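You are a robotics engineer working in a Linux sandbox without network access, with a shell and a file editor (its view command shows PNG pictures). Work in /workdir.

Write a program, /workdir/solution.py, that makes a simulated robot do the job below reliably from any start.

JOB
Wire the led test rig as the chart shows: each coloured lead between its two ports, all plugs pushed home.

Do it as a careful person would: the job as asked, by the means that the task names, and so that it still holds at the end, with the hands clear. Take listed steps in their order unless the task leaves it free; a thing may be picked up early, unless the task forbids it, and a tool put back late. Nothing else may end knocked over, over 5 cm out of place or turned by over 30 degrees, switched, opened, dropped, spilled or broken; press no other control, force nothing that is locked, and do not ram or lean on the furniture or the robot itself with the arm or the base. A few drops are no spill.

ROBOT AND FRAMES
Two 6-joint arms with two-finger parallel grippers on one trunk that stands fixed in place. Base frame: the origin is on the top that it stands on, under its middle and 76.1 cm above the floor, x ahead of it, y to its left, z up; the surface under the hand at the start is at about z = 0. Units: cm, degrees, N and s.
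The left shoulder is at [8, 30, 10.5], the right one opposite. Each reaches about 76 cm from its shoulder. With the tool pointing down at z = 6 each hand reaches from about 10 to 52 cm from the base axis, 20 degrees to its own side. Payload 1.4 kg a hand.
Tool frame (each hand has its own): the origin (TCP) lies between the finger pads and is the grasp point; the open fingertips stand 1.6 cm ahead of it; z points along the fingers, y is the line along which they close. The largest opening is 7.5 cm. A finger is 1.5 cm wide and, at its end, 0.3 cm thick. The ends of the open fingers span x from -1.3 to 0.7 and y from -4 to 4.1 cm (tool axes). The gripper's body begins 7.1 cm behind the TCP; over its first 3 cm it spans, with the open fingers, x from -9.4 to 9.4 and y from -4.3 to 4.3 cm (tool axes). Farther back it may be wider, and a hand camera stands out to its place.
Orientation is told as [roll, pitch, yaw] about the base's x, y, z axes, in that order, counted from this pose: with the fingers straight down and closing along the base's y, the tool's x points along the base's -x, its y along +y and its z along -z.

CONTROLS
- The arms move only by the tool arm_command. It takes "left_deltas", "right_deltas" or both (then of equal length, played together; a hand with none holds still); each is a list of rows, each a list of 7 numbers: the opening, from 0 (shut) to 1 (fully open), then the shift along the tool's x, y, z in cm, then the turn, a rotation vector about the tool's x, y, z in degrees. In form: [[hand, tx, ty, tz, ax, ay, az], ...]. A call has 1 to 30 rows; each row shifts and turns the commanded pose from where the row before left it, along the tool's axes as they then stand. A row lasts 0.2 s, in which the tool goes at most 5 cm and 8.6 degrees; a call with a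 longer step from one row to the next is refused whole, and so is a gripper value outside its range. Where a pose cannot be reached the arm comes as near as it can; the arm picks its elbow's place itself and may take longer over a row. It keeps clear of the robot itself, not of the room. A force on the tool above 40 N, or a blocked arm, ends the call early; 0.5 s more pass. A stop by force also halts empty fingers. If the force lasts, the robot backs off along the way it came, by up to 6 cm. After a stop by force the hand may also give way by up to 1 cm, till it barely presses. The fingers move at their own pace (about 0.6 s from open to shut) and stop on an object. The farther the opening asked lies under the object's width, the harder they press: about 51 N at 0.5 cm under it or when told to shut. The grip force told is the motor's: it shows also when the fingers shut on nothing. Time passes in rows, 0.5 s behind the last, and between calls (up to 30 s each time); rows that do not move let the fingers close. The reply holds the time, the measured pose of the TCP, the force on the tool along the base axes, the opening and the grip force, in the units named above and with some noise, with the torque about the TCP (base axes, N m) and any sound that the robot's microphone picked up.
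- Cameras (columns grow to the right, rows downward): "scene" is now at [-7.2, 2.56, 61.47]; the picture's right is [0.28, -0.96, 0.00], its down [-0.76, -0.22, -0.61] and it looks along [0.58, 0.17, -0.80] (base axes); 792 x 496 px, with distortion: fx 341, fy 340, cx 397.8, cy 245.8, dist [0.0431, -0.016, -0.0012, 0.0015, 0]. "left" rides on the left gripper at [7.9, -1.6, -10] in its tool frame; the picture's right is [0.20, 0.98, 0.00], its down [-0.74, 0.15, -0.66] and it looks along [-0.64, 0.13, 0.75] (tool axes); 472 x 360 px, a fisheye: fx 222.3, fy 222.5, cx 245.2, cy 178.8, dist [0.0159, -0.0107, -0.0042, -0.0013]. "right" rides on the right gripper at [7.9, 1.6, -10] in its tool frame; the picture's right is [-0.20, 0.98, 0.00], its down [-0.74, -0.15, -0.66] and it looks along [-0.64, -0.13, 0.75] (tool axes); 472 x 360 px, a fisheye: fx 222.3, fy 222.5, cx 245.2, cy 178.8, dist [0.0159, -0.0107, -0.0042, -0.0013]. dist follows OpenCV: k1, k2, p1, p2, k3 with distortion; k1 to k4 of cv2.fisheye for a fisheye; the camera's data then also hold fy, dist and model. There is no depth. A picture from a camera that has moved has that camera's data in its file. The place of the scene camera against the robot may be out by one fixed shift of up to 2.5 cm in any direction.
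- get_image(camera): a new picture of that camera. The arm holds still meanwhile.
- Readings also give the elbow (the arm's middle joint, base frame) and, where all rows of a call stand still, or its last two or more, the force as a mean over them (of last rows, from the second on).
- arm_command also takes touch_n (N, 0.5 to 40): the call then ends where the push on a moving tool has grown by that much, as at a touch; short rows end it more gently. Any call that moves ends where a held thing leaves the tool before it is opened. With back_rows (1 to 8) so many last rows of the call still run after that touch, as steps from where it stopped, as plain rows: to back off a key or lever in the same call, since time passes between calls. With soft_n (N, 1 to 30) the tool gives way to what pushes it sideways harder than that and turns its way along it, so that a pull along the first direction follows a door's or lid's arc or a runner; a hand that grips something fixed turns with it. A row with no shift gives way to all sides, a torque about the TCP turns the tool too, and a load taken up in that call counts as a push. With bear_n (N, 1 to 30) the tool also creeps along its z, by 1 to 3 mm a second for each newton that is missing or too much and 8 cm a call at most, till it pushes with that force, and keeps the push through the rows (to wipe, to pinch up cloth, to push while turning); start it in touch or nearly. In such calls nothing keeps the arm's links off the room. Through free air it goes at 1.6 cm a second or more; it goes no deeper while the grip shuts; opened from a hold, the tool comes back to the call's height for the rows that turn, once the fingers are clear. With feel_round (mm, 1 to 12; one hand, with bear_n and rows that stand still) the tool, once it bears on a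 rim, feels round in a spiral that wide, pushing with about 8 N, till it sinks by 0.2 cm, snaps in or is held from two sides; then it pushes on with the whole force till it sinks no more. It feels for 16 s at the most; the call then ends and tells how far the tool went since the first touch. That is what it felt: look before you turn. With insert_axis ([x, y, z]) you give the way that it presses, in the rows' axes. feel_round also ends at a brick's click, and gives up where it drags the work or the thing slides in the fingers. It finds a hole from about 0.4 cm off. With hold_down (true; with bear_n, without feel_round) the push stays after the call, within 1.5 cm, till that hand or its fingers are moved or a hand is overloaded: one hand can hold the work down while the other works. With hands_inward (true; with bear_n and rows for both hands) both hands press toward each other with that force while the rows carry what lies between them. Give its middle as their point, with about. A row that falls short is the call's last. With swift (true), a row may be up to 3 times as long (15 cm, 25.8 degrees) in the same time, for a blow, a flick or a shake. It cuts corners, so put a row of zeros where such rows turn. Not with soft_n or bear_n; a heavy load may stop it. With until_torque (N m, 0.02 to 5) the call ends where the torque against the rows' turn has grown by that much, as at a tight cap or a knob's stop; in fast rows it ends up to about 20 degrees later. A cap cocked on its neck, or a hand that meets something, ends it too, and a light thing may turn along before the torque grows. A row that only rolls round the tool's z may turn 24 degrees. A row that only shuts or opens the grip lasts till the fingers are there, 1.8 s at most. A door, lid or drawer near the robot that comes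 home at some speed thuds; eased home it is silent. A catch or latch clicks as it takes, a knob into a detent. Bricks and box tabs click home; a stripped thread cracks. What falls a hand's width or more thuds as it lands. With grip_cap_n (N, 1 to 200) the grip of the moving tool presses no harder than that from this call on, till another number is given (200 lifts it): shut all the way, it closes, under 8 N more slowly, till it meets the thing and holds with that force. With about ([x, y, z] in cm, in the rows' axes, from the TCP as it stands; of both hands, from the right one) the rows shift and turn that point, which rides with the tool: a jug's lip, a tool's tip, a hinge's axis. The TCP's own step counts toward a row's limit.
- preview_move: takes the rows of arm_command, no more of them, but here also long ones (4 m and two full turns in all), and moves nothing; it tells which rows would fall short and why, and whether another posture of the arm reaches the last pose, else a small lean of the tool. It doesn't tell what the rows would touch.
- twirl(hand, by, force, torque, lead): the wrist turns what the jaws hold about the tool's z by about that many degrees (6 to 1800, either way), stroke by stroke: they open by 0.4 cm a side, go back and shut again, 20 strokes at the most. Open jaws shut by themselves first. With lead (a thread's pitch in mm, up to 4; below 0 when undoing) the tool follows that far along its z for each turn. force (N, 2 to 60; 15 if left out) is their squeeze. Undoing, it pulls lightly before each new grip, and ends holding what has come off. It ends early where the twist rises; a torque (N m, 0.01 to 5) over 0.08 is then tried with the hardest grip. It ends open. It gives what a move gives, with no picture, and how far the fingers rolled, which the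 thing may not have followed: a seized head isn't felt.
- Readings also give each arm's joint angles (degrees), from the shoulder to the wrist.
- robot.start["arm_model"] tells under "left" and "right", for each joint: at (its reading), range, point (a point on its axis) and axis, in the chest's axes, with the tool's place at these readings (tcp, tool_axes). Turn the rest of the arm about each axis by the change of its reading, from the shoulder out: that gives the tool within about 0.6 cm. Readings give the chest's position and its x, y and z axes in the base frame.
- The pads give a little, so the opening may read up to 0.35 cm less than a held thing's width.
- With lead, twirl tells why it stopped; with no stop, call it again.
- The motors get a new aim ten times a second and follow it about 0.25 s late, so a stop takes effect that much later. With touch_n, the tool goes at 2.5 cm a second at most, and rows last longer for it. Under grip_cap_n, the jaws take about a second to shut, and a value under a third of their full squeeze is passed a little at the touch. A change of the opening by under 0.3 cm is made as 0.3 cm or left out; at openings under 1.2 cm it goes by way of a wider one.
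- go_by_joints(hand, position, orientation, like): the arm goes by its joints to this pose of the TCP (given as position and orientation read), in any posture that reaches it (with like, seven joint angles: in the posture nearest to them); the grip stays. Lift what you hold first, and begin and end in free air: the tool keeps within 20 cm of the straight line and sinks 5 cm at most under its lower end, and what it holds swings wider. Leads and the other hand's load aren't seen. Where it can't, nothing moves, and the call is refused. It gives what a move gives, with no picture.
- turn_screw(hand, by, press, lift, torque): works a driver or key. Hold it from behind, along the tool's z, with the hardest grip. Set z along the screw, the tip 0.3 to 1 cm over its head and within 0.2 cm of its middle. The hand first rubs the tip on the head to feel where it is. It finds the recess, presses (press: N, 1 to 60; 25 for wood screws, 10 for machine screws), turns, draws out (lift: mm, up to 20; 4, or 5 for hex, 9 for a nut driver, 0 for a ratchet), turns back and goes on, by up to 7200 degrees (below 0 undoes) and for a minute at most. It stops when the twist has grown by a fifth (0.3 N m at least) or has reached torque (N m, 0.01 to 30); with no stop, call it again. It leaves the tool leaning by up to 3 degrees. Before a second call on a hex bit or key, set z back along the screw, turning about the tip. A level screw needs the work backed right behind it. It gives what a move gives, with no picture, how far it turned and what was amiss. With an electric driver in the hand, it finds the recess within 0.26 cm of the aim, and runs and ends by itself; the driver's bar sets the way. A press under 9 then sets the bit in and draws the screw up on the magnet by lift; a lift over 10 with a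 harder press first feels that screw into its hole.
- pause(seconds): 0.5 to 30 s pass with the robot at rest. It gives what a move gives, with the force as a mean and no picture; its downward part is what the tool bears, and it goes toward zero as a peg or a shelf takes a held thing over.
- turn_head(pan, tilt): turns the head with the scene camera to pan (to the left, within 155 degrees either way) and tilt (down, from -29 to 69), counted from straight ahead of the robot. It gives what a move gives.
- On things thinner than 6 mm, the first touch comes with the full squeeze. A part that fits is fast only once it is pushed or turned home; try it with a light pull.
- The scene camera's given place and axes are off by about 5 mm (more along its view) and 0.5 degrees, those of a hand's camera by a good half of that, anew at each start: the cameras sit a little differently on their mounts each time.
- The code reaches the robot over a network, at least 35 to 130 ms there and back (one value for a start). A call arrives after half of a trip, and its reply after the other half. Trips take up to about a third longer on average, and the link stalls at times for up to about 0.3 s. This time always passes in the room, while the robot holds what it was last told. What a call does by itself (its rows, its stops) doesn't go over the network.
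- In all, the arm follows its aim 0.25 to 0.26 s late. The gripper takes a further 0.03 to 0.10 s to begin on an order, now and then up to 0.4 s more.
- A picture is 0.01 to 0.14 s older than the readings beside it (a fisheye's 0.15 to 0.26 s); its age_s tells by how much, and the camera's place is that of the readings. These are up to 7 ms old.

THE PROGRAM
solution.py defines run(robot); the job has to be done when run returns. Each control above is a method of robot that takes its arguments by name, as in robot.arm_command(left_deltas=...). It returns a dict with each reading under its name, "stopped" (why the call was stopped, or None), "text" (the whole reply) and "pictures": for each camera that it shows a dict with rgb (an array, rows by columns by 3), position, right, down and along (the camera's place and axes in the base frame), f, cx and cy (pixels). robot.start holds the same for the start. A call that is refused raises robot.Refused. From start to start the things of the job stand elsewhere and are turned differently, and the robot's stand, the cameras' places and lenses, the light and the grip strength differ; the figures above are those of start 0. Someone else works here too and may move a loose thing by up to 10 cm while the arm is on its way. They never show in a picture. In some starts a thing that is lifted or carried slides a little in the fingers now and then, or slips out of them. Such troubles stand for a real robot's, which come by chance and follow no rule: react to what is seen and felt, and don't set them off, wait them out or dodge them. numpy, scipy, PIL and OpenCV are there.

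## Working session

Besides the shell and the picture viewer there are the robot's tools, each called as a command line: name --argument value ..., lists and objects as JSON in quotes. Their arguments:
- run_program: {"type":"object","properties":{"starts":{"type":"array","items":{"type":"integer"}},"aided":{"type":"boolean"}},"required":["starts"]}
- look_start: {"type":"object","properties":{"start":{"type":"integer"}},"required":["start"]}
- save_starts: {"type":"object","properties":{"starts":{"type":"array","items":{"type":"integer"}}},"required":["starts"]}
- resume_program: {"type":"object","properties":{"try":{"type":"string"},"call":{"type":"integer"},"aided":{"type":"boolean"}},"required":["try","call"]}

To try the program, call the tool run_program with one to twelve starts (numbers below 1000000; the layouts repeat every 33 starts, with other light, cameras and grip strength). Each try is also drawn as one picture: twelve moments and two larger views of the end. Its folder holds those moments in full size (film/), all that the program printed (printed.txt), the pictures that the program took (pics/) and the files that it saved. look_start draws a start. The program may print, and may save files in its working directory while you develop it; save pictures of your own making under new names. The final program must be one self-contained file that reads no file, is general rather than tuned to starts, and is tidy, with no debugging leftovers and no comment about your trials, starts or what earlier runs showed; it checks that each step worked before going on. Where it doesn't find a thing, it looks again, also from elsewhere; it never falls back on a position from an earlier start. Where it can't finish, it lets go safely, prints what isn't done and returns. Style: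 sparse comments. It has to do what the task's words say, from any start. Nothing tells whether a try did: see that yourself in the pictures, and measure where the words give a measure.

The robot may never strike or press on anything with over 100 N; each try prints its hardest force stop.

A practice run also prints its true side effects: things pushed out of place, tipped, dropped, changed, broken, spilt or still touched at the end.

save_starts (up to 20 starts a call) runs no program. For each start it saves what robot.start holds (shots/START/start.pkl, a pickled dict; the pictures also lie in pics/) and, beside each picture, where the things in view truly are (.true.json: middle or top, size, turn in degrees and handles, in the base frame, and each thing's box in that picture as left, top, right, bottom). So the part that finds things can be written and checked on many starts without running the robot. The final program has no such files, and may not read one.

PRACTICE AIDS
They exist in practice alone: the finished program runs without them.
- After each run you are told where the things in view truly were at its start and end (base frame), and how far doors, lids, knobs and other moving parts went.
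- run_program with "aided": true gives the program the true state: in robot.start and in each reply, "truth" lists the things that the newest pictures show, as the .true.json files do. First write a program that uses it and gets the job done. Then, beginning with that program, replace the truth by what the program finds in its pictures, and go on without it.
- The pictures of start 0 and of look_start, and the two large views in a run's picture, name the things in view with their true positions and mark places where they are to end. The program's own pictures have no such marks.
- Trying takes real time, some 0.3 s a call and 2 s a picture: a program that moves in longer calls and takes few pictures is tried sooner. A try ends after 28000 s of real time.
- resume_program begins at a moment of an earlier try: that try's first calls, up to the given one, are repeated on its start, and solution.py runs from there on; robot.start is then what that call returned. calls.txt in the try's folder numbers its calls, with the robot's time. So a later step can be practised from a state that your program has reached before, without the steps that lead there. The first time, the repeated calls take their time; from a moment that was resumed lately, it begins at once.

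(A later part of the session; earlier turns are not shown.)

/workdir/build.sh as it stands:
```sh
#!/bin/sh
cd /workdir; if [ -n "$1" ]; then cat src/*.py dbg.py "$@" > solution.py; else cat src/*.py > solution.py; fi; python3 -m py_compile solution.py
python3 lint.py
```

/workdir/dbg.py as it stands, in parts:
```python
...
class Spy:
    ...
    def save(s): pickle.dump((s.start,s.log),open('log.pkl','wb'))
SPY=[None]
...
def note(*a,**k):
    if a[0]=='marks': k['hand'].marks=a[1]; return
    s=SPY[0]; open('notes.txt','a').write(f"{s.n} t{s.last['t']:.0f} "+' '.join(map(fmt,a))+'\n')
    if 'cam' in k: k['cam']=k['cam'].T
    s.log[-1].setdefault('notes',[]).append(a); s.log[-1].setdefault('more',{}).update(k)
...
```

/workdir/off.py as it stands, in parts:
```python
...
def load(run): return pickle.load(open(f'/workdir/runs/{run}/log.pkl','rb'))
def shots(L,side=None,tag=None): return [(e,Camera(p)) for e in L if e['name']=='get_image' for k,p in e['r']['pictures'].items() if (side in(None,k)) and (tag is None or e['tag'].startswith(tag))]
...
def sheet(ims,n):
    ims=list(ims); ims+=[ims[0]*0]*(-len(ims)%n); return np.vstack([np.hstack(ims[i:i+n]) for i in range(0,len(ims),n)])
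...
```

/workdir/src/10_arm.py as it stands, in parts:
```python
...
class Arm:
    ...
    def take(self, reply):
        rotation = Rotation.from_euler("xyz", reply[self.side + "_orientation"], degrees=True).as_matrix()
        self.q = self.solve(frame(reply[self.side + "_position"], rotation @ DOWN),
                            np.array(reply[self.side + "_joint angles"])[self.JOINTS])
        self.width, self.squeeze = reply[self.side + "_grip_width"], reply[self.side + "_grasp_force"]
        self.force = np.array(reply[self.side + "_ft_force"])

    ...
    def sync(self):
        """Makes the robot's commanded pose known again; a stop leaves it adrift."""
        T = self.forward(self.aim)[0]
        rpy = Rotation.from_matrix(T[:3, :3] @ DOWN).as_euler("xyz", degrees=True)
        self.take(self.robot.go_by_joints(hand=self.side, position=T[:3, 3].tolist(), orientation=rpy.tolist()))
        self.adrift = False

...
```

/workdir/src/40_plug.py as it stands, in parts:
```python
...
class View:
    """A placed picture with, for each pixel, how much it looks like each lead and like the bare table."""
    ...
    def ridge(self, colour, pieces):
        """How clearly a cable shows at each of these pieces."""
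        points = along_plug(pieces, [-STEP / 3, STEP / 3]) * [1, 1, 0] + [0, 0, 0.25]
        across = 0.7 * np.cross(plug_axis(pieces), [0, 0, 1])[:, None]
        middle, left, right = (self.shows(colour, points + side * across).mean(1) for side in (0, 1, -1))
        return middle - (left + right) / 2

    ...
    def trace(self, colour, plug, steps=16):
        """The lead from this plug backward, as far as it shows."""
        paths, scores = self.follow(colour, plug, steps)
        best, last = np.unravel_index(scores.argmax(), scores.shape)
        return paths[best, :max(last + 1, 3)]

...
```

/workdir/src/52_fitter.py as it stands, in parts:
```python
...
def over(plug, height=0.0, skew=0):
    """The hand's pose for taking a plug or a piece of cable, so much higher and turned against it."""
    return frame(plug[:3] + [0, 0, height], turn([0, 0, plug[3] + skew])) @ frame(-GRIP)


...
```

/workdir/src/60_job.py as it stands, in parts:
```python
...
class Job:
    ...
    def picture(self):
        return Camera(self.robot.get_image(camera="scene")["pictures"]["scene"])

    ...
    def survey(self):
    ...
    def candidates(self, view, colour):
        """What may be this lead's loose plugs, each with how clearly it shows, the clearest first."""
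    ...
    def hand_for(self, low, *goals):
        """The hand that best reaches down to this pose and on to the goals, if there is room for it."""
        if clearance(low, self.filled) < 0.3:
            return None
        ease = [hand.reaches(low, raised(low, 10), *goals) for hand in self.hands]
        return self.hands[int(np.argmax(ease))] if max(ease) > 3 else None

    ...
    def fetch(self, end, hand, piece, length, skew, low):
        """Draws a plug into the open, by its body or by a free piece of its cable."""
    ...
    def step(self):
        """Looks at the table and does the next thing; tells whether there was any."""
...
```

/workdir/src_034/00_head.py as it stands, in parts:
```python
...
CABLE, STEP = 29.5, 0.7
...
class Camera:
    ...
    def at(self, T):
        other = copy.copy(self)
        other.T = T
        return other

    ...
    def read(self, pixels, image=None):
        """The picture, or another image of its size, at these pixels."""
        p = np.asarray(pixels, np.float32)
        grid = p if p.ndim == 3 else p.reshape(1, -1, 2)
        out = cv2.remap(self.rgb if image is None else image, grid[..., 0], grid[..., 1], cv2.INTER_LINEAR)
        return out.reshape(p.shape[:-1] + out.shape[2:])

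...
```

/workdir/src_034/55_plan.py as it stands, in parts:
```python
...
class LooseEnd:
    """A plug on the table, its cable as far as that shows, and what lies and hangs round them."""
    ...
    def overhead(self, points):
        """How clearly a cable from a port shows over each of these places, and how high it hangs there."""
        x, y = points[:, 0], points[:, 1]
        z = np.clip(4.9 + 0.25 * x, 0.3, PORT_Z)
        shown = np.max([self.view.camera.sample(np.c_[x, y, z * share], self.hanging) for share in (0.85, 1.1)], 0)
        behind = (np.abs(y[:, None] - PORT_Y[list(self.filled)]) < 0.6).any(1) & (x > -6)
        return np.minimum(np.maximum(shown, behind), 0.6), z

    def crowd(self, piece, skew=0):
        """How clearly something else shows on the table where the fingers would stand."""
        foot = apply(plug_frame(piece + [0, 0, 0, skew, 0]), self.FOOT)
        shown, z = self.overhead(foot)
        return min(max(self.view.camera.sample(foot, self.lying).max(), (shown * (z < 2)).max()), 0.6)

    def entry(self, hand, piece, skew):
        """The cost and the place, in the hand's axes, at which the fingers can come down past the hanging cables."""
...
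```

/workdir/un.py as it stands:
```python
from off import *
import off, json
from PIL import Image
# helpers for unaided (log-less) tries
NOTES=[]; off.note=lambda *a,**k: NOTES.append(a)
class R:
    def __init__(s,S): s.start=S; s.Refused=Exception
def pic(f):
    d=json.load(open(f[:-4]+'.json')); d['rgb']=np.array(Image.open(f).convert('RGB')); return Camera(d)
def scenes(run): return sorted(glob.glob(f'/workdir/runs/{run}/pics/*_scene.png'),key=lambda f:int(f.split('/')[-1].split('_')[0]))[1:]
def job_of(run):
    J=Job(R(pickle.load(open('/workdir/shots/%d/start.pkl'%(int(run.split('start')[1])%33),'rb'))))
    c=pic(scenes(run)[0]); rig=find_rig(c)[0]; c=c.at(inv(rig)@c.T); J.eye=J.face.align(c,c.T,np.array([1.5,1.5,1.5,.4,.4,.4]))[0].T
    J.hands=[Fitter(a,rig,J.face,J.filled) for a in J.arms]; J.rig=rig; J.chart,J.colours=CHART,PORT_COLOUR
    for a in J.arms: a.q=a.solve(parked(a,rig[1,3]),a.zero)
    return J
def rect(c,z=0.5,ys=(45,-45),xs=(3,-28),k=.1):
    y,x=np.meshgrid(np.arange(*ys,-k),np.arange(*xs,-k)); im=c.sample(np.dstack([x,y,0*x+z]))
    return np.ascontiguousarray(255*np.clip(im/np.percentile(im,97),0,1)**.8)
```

View /workdir/v/b.png

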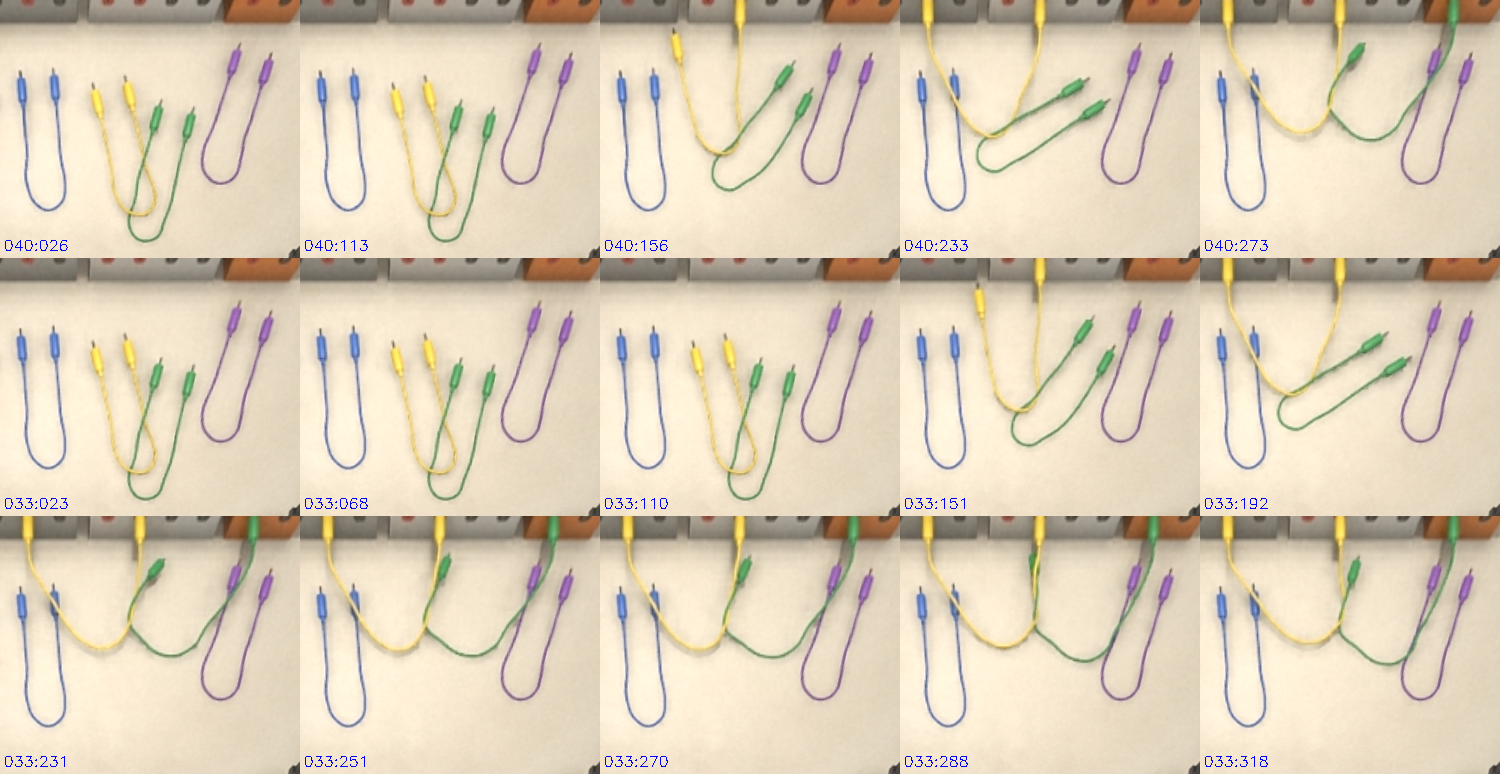

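```bash
cd /workdir; sed -n '237,243p;326,331p' runs/040_start6009/calls.txt | cut -c1-120; cat > t43.py <<'E'
from un import *
S,L=load('040_start6009'); J=job_of('040_start6009')
for n,filled in ((240,{0,2,6,9,12}),(329,{0,2,6,9,12}),(679,set(range(14))-{8})):
    e,c=min(shots(L,'scene'),key=lambda s:abs(s[0]['n']-n)); v=View(c.at(J.eye)); J.filled.clear(); J.filled.update(filled)
    plug=J.candidates(v,'green')[0][1]; end=LooseEnd(v,'green',plug,J.chart,J.filled)
    path=v.trace('green',plug,34); print(n,plug,len(end.path),len(path))
    for i in range(0,len(path),2): print('  ',i,path[i][[0,1,3]],'ridge %.2f'%v.ridge('green',path[i][None])[0],'crowd %.2f'%end.crowd(path[i]),'over',np.ravel(end.overhead(path[i][None,:3])))
    for sk in (0,20,-20,35): print(sk,'crowd %.2f'%end.crowd(plug,sk),end.entry(J.hands[1],plug,sk))
E
python3 t43.py
```

```text
237 333.7 s arm_command
238 335.7 s arm_command
239 336.6 s go_by_joints
240 336.7 s get_image
241 342.0 s arm_command
242 343.2 s arm_command
243 343.3 s get_image
326 482.9 s arm_command
327 485.6 s arm_command
328 486.4 s go_by_joints
329 486.5 s get_image
330 493.0 s arm_command
331 494.2 s arm_command
240 [ -4.63 -15.67   0.64 -37.23   0.  ] 19 37
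   0 [ -4.63 -15.67 -37.23] ridge 0.50 crowd 0.30 over [0.02 3.74]
   2 [ -5.75 -14.82 -37.23] ridge 0.40 crowd 0.30 over [0.   3.46]
   4 [ -6.81 -13.9  -37.23] ridge 0.35 crowd 0.12 over [0.01 3.2 ]
   6 [ -8.   -13.17 -29.73] ridge 0.27 crowd 0.10 over [0.16 2.9 ]
   8 [ -9.14 -12.36 -37.23] ridge 0.25 crowd 0.06 over [0.32 2.62]
   10 [-10.43 -11.88   0.27] ridge 0.14 crowd 0.51 over [0.   2.29]
   12 [-11.82 -12.07  15.27] ridge -0.00 crowd 0.56 over [0.5  1.95]
   14 [-13.04 -12.73  37.77] ridge 0.29 crowd 0.49 over [0.   1.64]
   16 [-14.06 -13.69  45.27] ridge 0.29 crowd 0.10 over [0.   1.38]
   18 [-15.01 -14.72  52.77] ridge 0.25 crowd 0.26 over [0.   1.15]
   20 [-15.82 -15.86  60.27] ridge 0.24 crowd 0.33 over [0.14 0.94]
   22 [-16.35 -17.15  75.27] ridge 0.24 crowd 0.29 over [0.17 0.81]
   24 [-16.39 -18.54  97.77] ridge 0.26 crowd 0.33 over [0.21 0.8 ]
   26 [-15.98 -19.88 120.27] ridge 0.26 crowd 0.34 over [0.27 0.91]
   28 [-15.12 -20.98 135.27] ridge 0.31 crowd 0.32 over [0.28 1.12]
   30 [-14.07 -21.9  150.27] ridge 0.29 crowd 0.36 over [0.32 1.38]
   32 [-12.85 -22.59 150.27] ridge 0.33 crowd 0.34 over [0.31 1.69]
   34 [-11.71 -23.4  142.77] ridge 0.30 crowd 0.48 over [0.27 1.97]
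   36 [-10.6  -24.25 142.77] ridge 0.32 crowd 0.34 over [0.21 2.25]
0 crowd 0.30 (np.float32(0.103982344), array([ 0, -1,  0]))
20 crowd 0.29 (np.float32(0.0248965), array([0, 0, 0]))
-20 crowd 0.30 (np.float32(0.15928483), array([ 0, -2,  0]))
35 crowd 0.30 (np.float32(0.050923504), array([0, 0, 0]))
329 [ -4.8  -13.43   0.64 -18.16   0.  ] 19 37
   0 [ -4.8  -13.43 -18.16] ridge 0.64 crowd 0.19 over [0.6 3.7]
   2 [ -6.13 -12.99 -18.16] ridge 0.55 crowd 0.23 over [0.   3.37]
   4 [ -7.45 -12.51 -25.66] ridge 0.22 crowd 0.17 over [0.   3.04]
   6 [ -8.71 -11.91 -25.66] ridge 0.30 crowd 0.17 over [0.2  2.72]
   8 [ -9.97 -11.3  -25.66] ridge 0.22 crowd 0.10 over [0.   2.41]
   10 [-11.31 -10.91  -3.16] ridge 0.14 crowd 0.40 over [0.   2.07]
   12 [-12.67 -11.19  26.84] ridge 0.03 crowd 0.60 over [0.42 1.73]
   14 [-13.74 -12.09  49.34] ridge 0.20 crowd 0.14 over [0.   1.47]
   16 [-14.5  -13.26  64.34] ridge 0.20 crowd 0.10 over [0.   1.28]
   18 [-15.15 -14.5   56.84] ridge 0.22 crowd 0.26 over [0.   1.11]
   20 [-15.87 -15.7   64.34] ridge 0.23 crowd 0.30 over [0.17 0.93]
   22 [-16.31 -17.02  79.34] ridge 0.22 crowd 0.28 over [0.13 0.82]
   24 [-16.52 -18.41  86.84] ridge 0.24 crowd 0.31 over [0.19 0.77]
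   26 [-16.28 -19.78 109.34] ridge 0.28 crowd 0.36 over [0.25 0.83]
   28 [-15.61 -21.   131.84] ridge 0.32 crowd 0.31 over [0.28 1.  ]
   30 [-14.64 -22.01 139.34] ridge 0.31 crowd 0.31 over [0.33 1.24]
   32 [-13.48 -22.78 154.34] ridge 0.29 crowd 0.37 over [0.32 1.53]
   34 [-12.21 -23.38 154.34] ridge 0.32 crowd 0.46 over [0.28 1.85]
   36 [-11.1  -24.22 139.34] ridge 0.33 crowd 0.47 over [0.24 2.13]
0 crowd 0.19 (np.float32(0.084135994), array([ 0, -1,  0]))
20 crowd 0.17 (np.float32(0.0946147), array([ 0, -1,  0]))
-20 crowd 0.20 (np.float32(0.13069038), array([ 0, -2,  0]))
35 crowd 0.19 (np.float32(0.09844881), array([ 0, -1,  0]))
679 [ -5.31 -13.66   0.64 -24.17   0.  ] 19 37
   0 [ -5.31 -13.66 -24.17] ridge 0.50 crowd 0.00 over [0.1  3.57]
   2 [ -6.59 -13.09 -24.17] ridge 0.52 crowd 0.00 over [0.07 3.25]
   4 [ -7.8  -12.39 -31.67] ridge 0.10 crowd 0.00 over [0.12 2.95]
   6 [ -9.04 -11.74 -31.67] ridge 0.30 crowd 0.00 over [0.36 2.64]
   8 [-10.25 -11.04 -24.17] ridge 0.15 crowd 0.21 over [0.47 2.34]
   10 [-11.62 -10.82   5.83] ridge 0.15 crowd 0.60 over [0.13 1.99]
   12 [-12.94 -11.27  28.33] ridge 0.14 crowd 0.42 over [0.2  1.66]
   14 [-13.89 -12.29  58.33] ridge 0.20 crowd 0.10 over [0.   1.43]
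   16 [-14.62 -13.48  58.33] ridge 0.21 crowd 0.10 over [0.   1.24]
   18 [-15.36 -14.67  58.33] ridge 0.21 crowd 0.27 over [0.   1.06]
   20 [-16.05 -15.89  65.83] ridge 0.24 crowd 0.28 over [0.17 0.89]
   22 [-16.36 -17.25  80.83] ridge 0.22 crowd 0.26 over [0.14 0.81]
   24 [-16.4  -18.64  95.83] ridge 0.22 crowd 0.35 over [0.17 0.8 ]
   26 [-16.08 -20.   110.83] ridge 0.33 crowd 0.36 over [0.26 0.88]
   28 [-15.42 -21.23 125.83] ridge 0.34 crowd 0.39 over [0.29 1.05]
   30 [-14.4  -22.18 140.83] ridge 0.34 crowd 0.41 over [0.36 1.3 ]
   32 [-13.21 -22.92 155.83] ridge 0.34 crowd 0.38 over [0.36 1.6 ]
   34 [-12.02 -23.65 140.83] ridge 0.39 crowd 0.32 over [0.31 1.9 ]
   36 [-10.93 -24.54 140.83] ridge 0.34 crowd 0.02 over [0.3  2.17]
0 crowd 0.00 (np.float32(0.23029323), array([-1.5,  3. ,  0. ]))
20 crowd 0.00 (np.float32(0.19667031), array([0, 3, 0]))
-20 crowd 0.00 (np.float32(0.19889197), array([-3,  2,  0]))
35 crowd 0.00 (np.float32(0.16278966), array([-5,  0,  0]))
```

```bash
cd /workdir && cat > e15.py <<'E'
_run=run
def run(robot):
    S,L=pickle.load(open('/workdir/runs/%s/log.pkl'%OLD,'rb'))
    class Replay:
        start=S; Refused=robot.Refused; it=iter(L); live=False
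        def __getattr__(s,name):
            if s.live: return getattr(robot,name)
            def f(**kw):
                e=next(s.it); assert e['name']==name,(e['name'],name); return dict(dict(text=''),**e['r'])
            return f
    rep=Replay(); spy=Spy(rep); SPY[0]=spy; job=Job(spy); job.survey(); rep.live=True
    for arm in job.arms: arm.take(robot.start); arm.aim=arm.q.copy(); arm.opening=0; arm.sync()
    try: script(job,robot.start['t']); job.picture()
    finally: spy.save(); print(sorted(job.home))
def steps(job,n,until=None):
    for _ in range(n):
        if until in job.home or not job.step(): break
        note("filled", len(job.filled), job.robot.sounds.count("pop"))
def have(job,ports): job.filled.update(ports); job.home.update(ports)
def loose_end(job,colour):
    view=View(job.picture().at(job.eye)); note("shown",cam=view.camera); return LooseEnd(view,colour,job.candidates(view,colour)[0][1],job.chart,job.filled)
E
cat > x1.py <<'E'
OLD='040_start6009'
def script(job,t):
    have(job,{0,2,6,9,12}); end=loose_end(job,'green')
    path=end.path=end.view.trace('green',end.plug,34)
    piece,there=path[17],path[27].copy(); there[3]=min(there[3],85)
    hand=job.hand_for(over(piece),over(there)); print(hand and hand.arm.side,piece,there)
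    job.fetch(end,hand,piece,17*STEP,0,over(there))
    steps(job,2,8)
E
./build.sh x1.py e15.py
```

```text
unused: ['_run', 'time', 'true_near']
```

resume_program --try "040_start6009" --call 328 --aided true

```text
start 6009: the program ran to its end; ended at 593 s after 50 calls; force stops 0; side effects: none; picture: runs/041_start6009/film.png
truly, at the start (base frame, cm): black test lead middle [26.3, 31.5, 0.3]; black test plug middle [35.9, 36.0, 0.6], turned -77.0 degrees; black test plug middle [36.9, 31.5, 0.6], turned -77.0 degrees; red test lead middle [25.8, 20.6, 0.4]; red test plug middle [34.9, 24.8, 0.6], turned -78.0 degrees; red test plug middle [36.3, 22.7, 0.7], turned -71.0 degrees; orange test lead middle [25.5, 17.5, 0.4]; orange test plug middle [36.9, 15.5, 0.6], turned -109.0 degrees; orange test plug middle [32.8, 11.4, 0.6], turned -108.0 degrees; blue test lead middle [25.0, 3.4, 0.3]; blue test plug middle [35.1, 6.5, 0.6], turned -85.0 degrees; blue test plug middle [35.5, 1.9, 0.6], turned -85.0 degrees; yellow test lead middle [23.9, -8.5, 0.4]; yellow test plug middle [33.5, -3.9, 0.6], turned -77.0 degrees; yellow test plug middle [34.5, -8.4, 0.6], turned -77.0 degrees; green test lead middle [20.6, -12.0, 0.3]
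truly, at the end (base frame, cm): black test lead middle [26.3, 31.5, 0.3]; black test plug middle [35.9, 36.0, 0.6], turned -77.0 degrees; black test plug middle [36.9, 31.5, 0.6], turned -77.0 degrees; red test lead middle [33.5, 30.3, 2.2]; red test plug middle [43.4, 35.6, 4.0], turned -90.0 degrees; red test plug middle [43.4, 24.6, 4.0], turned -90.0 degrees; orange test lead middle [29.7, 23.7, 0.5]; orange test plug middle [36.7, 16.1, 0.7], turned -154.0 degrees; orange test plug middle [32.1, 12.9, 0.7], turned -157.0 degrees; blue test lead middle [25.0, 3.4, 0.3]; blue test plug middle [35.1, 6.5, 0.6], turned -85.0 degrees; blue test plug middle [35.5, 1.9, 0.6], turned -85.0 degrees; yellow test lead middle [33.9, -2.3, 2.0]; yellow test plug middle [43.4, 5.4, 4.0], turned -89.0 degrees; yellow test plug middle [43.4, -9.4, 4.0], turned -90.0 degrees; green test lead middle [34.2, -33.0, 1.7]
right [-14.78 -13.9    0.64  64.86   0.  ] [-16.01 -20.4    0.64  85.     0.  ]
[0, 2, 6, 9, 12]
```

```bash
cd /workdir; cut -c1-150 runs/041_start6009/notes.txt | grep -v -E "loose|shown|survey"; cat > rv.py <<'E'
from un import *
# rv.py run old [yl yr]: all pictures of a resumed try (scene rectified, hands flipped)
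J=job_of(sys.argv[2]); ims=[]; ys=tuple(map(float,sys.argv[3:5])) or (6,-36)
S,L=load(sys.argv[1]); 
for e,c in shots(L):
    if e['n']<22: continue
    if c.fisheye: im=cv2.resize(np.ascontiguousarray(c.rgb[::-1,::-1][60:,60:-60]),(300,256))
    else: im=cv2.resize(rect(c.at(J.eye),ys=ys,xs=(3,-33),k=.14),(300,256))
    im=np.ascontiguousarray(im); cv2.putText(im,str(e['n']),(3,250),0,.5,(0,0,255),1); ims.append(im)
save('b',sheet(ims[:15],5))
E
python3 rv.py 041_start6009 040_start6009
```

```text
23 t491 tug green [ -4.82 -13.43   0.64 -17.64   0.  ] [-16.01 -20.4    0.64] 11.9 0 0.16
26 t496 cable green [-14.78 -13.9    0.64  64.86   0.  ] 0.69 12 0 [0 0 0]
31 t503 pinch 0.
37 t513 cost 1.74
37 t513 tug green [-11.49 -38.82   0.64 130.85   0.  ] [ -6.99 -33.82   0.64] 0. 180 0.18
40 t534 pick green 6 [-11.92 -39.48   0.69 137.68   1.98] 0.14 0 180 [0 0 0]
42 t536 pick green 2 [-11.9  -39.53   0.87 136.24   9.  ] 0.26 0 180
47 t544 light 0.31 7.4 1.89
48 t547 flat 0.31 [-1.3 -0.9 16.2] 1.47
49 t547 shut [ 1.36  0.   -0.81  0.65] 0.31 False [-1.3 -0.9 16.2]
55 t558 filled 5 0
56 t558 cost 1.76
56 t558 tug green [-18.01 -36.36   0.64 135.99   0.  ] [ -9.96 -33.28   0.64] 2.8 180 0.21
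59 t575 cable green [-15.91 -38.2    0.64 143.49   0.  ] 0.8 5 180 [0 0 0]
64 t583 pinch 0.08
69 t593 filled 5 0
```

View /workdir/v/b.png

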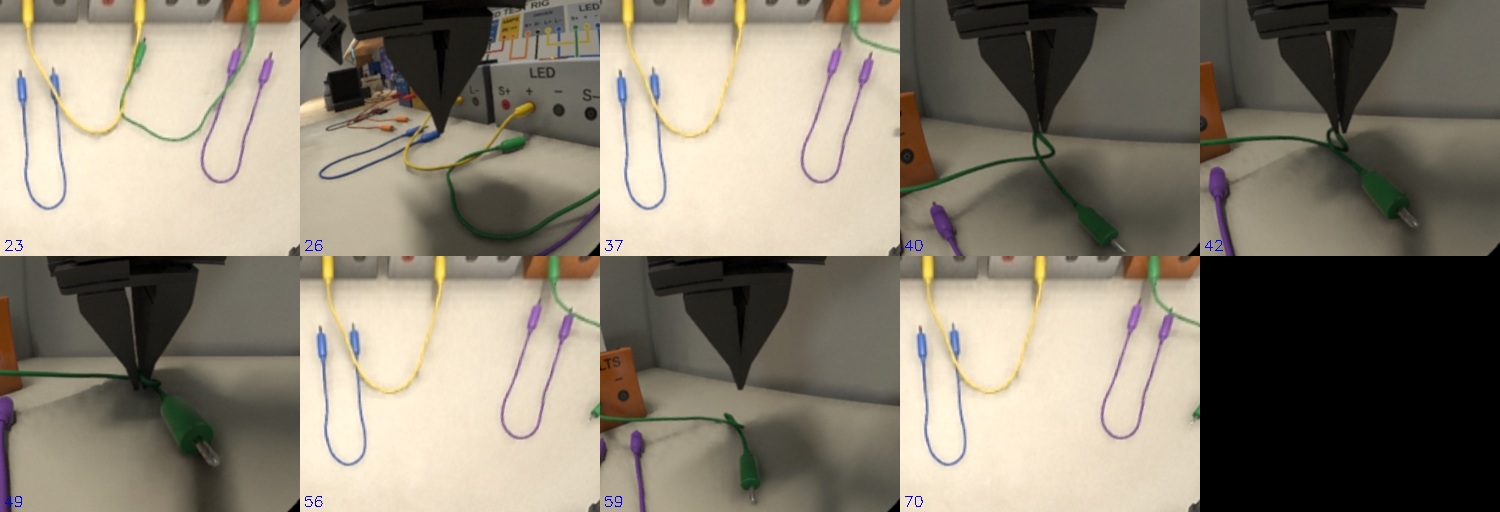

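```bash
cd /workdir; cat > t44.py <<'E'
from off import *
S,L=load('041_start6009')
for e in L[26:37]:
    r=e['r']; kw={k:(len(v),round(v[0][0]*7.5,2)) if 'deltas' in k else v for k,v in e['kw'].items() if k not in('position','orientation')}
    print(e['n'],e['name'],kw,r['t'],r['right_position'],r['right_grip_width'],r['right_grasp_force'],r['right_ft_force'],r.get('stopped'),r.get('heard'))
print()
for f in sorted(glob.glob('runs/0[234]*/log.pkl')):
    run=f.split('/')[1]
    if 'pinch' not in open(f'runs/{run}/notes.txt').read(): continue
    if run[:3] not in ('030','031','032','040','041'): continue
    S,L=load(run)
    for i,e in enumerate(L):
        for a in e.get('notes',[]):
            if a[0]=='pinch':
                side='left' if 'left_deltas' in e['kw'] else 'right'
                print(run[:3],run[9:],e['n'],e['kw'].get('grip_cap_n'),[(x['r'][side+'_grip_width'],x['r'][side+'_grasp_force']) for x in L[i:i+4]],'dt %.1f'%(e['r']['t']-L[i-1]['r']['t']))
E
python3 t44.py | cut -c1-200 | awk 'NR<=12 || /^04/'; ls runs/041_start6009/film
```

```text
27 arm_command {'right_deltas': (3, 0.0)} 497.4 [29.32, -10.75, 4.26] 0.0 32.6 [-0.1, -1.1, 3.2] None None
28 arm_command {'right_deltas': (2, 0.0)} 498.5 [29.49, -10.76, 3.89] 0.0 32.9 [-0.3, -0.4, 2.0] None None
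29 arm_command {'right_deltas': (2, 2.2), 'grip_cap_n': 200} 499.7 [29.51, -10.76, 3.88] 2.2 0.1 [-1.4, -0.5, 2.2] None None
30 arm_command {'right_deltas': (4, 2.2)} 501.1 [29.15, -10.81, 2.14] 2.18 0.1 [-2.9, -5.3, 12.1] None None
31 arm_command {'right_deltas': (2, 0.0), 'grip_cap_n': 10} 502.9 [29.62, -10.63, 2.16] 0.0 41.3 [-1.8, -1.1, 7.6] None None
32 arm_command {'right_deltas': (2, 2.2), 'grip_cap_n': 200} 505.0 [29.54, -10.52, 2.23] 2.2 0.1 [0.3, -0.3, 2.0] None None
33 arm_command {'right_deltas': (8, 2.2)} 507.3 [29.36, -10.68, 13.7] 2.2 0.1 [0.2, -1.0, -2.9] None None
34 arm_command {'right_deltas': (2, 0.0), 'grip_cap_n': 10} 509.3 [29.33, -10.74, 13.72] 0.15 6.7 [0.6, 0.6, -0.2] None None
35 arm_command {'right_deltas': (12, 0.0)} 512.3 [26.95, -36.49, 17.47] 0.22 11.2 [0.2, 3.2, -4.8] None None
36 go_by_joints {'hand': 'right'} 513.2 [26.95, -36.48, 17.46] 0.22 11.2 [-0.1, 1.4, -4.2] None None
00_0s.png
01_25s.png
02_52s.png
03_100s.png
04_129s.png
05_169s.png
06_211s.png
07_262s.png
08_330s.png
09_458s.png
10_541s.png
11_593s.pngTraceback (most recent call last):
  File "/workdir/t44.py", line 5, in <module>
    print(e['n'],e['name'],kw,r['t'],r['right_position'],r['right_grip_width'],r['right_grasp_force'],r['right_ft_force'],r.get('stopped'),r.get('heard'))
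                              ~^^^^^
KeyError: 't'
```

View /workdir/runs/041_start6009/film.png

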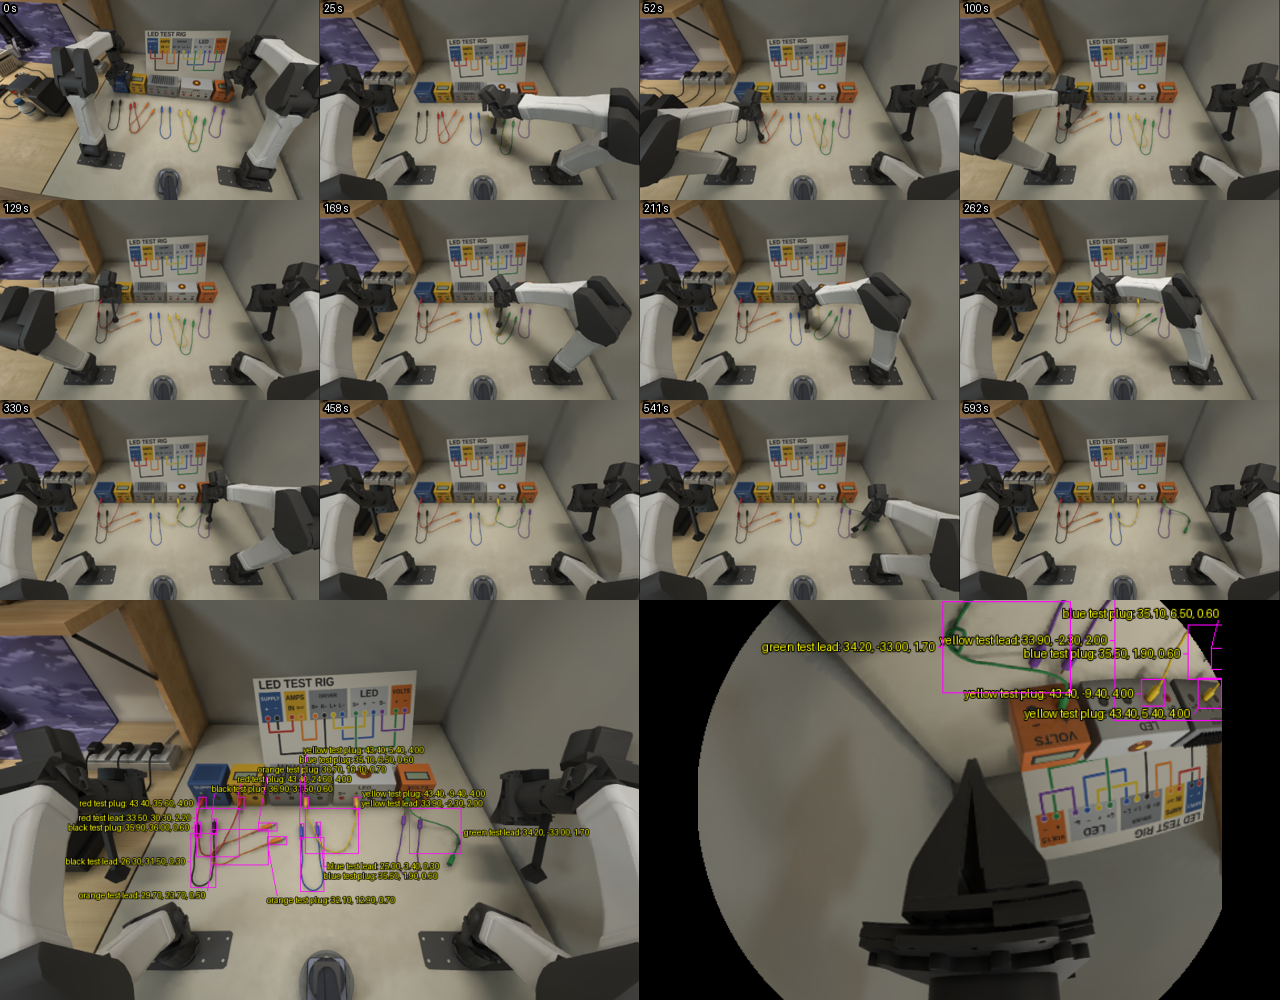

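```bash
cd /workdir && cp -r src src_040 && cat > t44.py <<'E'
from off import *
import collections
C=collections.Counter()
for f in sorted(glob.glob('runs/0[34]*/log.pkl')):
    run=f.split('/')[1]
    if run[:3] not in ('031','032','040'): continue
    S,L=load(run)
    for i,e in enumerate(L):
        if e['name']=='go_by_joints':
            side=e['kw']['hand']; w=e['r'][side+'_grip_width']
            if e['r'][side+'_position'][2]>14:
                C['park']+=1
                if w>0.03 and i>6: print('park',run,e['n'],w,e['r'][side+'_grasp_force'])
        for a in e.get('notes',[]):
            if a[0]=='pinch' and run[:3]=='040':
                side='left' if 'left_deltas' in e['kw'] else 'right'
                print(run[9:],e['n'],[(x['r'].get(side+'_grip_width'),x['r'].get(side+'_grasp_force')) for x in L[i:i+3]])
            if a[0]=='light': C['light %.1f'%a[1]]+=1
print(sorted(C.items()))
E
python3 t44.py | cut -c1-400
```

```text
park 031_start5021 424 0.1 53.7
park 032_start5058 186 1.15 50.6
park 032_start5063 518 1.15 51.5
5021 365 [(0.0, 32.2), (2.18, 0.0), (2.21, 0.1)]
park 040_start5021 370 0.05 0.1
park 040_start5021 376 0.05 0.0
5021 384 [(0.23, 22.2), (0.23, 22.2), (0.23, 22.3)]
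5021 588 [(0.31, 6.2), (0.31, 5.8), (0.31, 6.6)]
park 040_start5021 595 0.05 0.1
5021 605 [(0.31, 6.9), (0.31, 7.0), (0.31, 7.1)]
6004 427 [(0.25, 14.7), (0.28, 14.3), (0.28, 14.5)]
6004 521 [(0.28, 13.5), (0.28, 13.5), (0.28, 13.5)]
6009 269 [(0.0, 29.0), (2.2, 0.1), (2.2, 0.2)]
6009 283 [(0.34, 12.0), (0.34, 11.6), (0.34, 12.3)]
6009 435 [(0.06, 54.5), (2.17, 0.6), (2.16, 0.1)]
6009 449 [(0.07, 38.6), (2.17, 0.0), (2.17, 0.1)]
6009 749 [(0.31, 11.7), (0.31, 13.2), (0.31, 12.6)]
6009 811 [(0.32, 14.4), (0.32, 13.6), (0.32, 14.2)]
park 040_start6009 818 0.07 0.0
6009 901 [(0.35, 7.8), (0.34, 6.7), (0.34, 7.1)]
6009 919 [(0.32, 12.4), (0.32, 11.6), (0.34, 12.0)]
6009 935 [(0.32, 11.6), (0.32, 11.9), (0.31, 11.2)]
6009 978 [(0.52, 6.0), (0.36, 12.9), (0.39, 13.8)]
park 040_start6016 20 0.04 0.0
6016 174 [(0.12, 54.3), (0.27, 13.2), (0.27, 12.5)]
6016 337 [(0.27, 13.1), (0.27, 12.5), (0.27, 11.7)]
6016 387 [(0.23, 23.6), (0.23, 24.1), (0.23, 23.7)]
6016 404 [(0.51, 6.5), (0.51, 6.8), (0.51, 6.7)]
park 040_start6016 411 0.04 0.0
6016 539 [(0.23, 30.2), (0.2, 29.4), (0.2, 29.6)]
6019 334 [(0.28, 11.9), (0.28, 12.0), (0.28, 11.8)]
6020 493 [(0.22, 30.1), (0.22, 29.6), (0.22, 30.2)]
6020 546 [(0.48, 12.2), (0.48, 12.5), (0.48, 12.7)]
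[('light 0.0', 17), ('light 0.1', 2), ('light 0.3', 2), ('light 0.4', 1), ('light 0.9', 1), ('light 1.0', 1), ('light 1.1', 2), ('light 1.2', 291), ('light 1.3', 173), ('light 1.4', 1), ('light 1.5', 1), ('light 1.9', 1), ('park', 737)]
```

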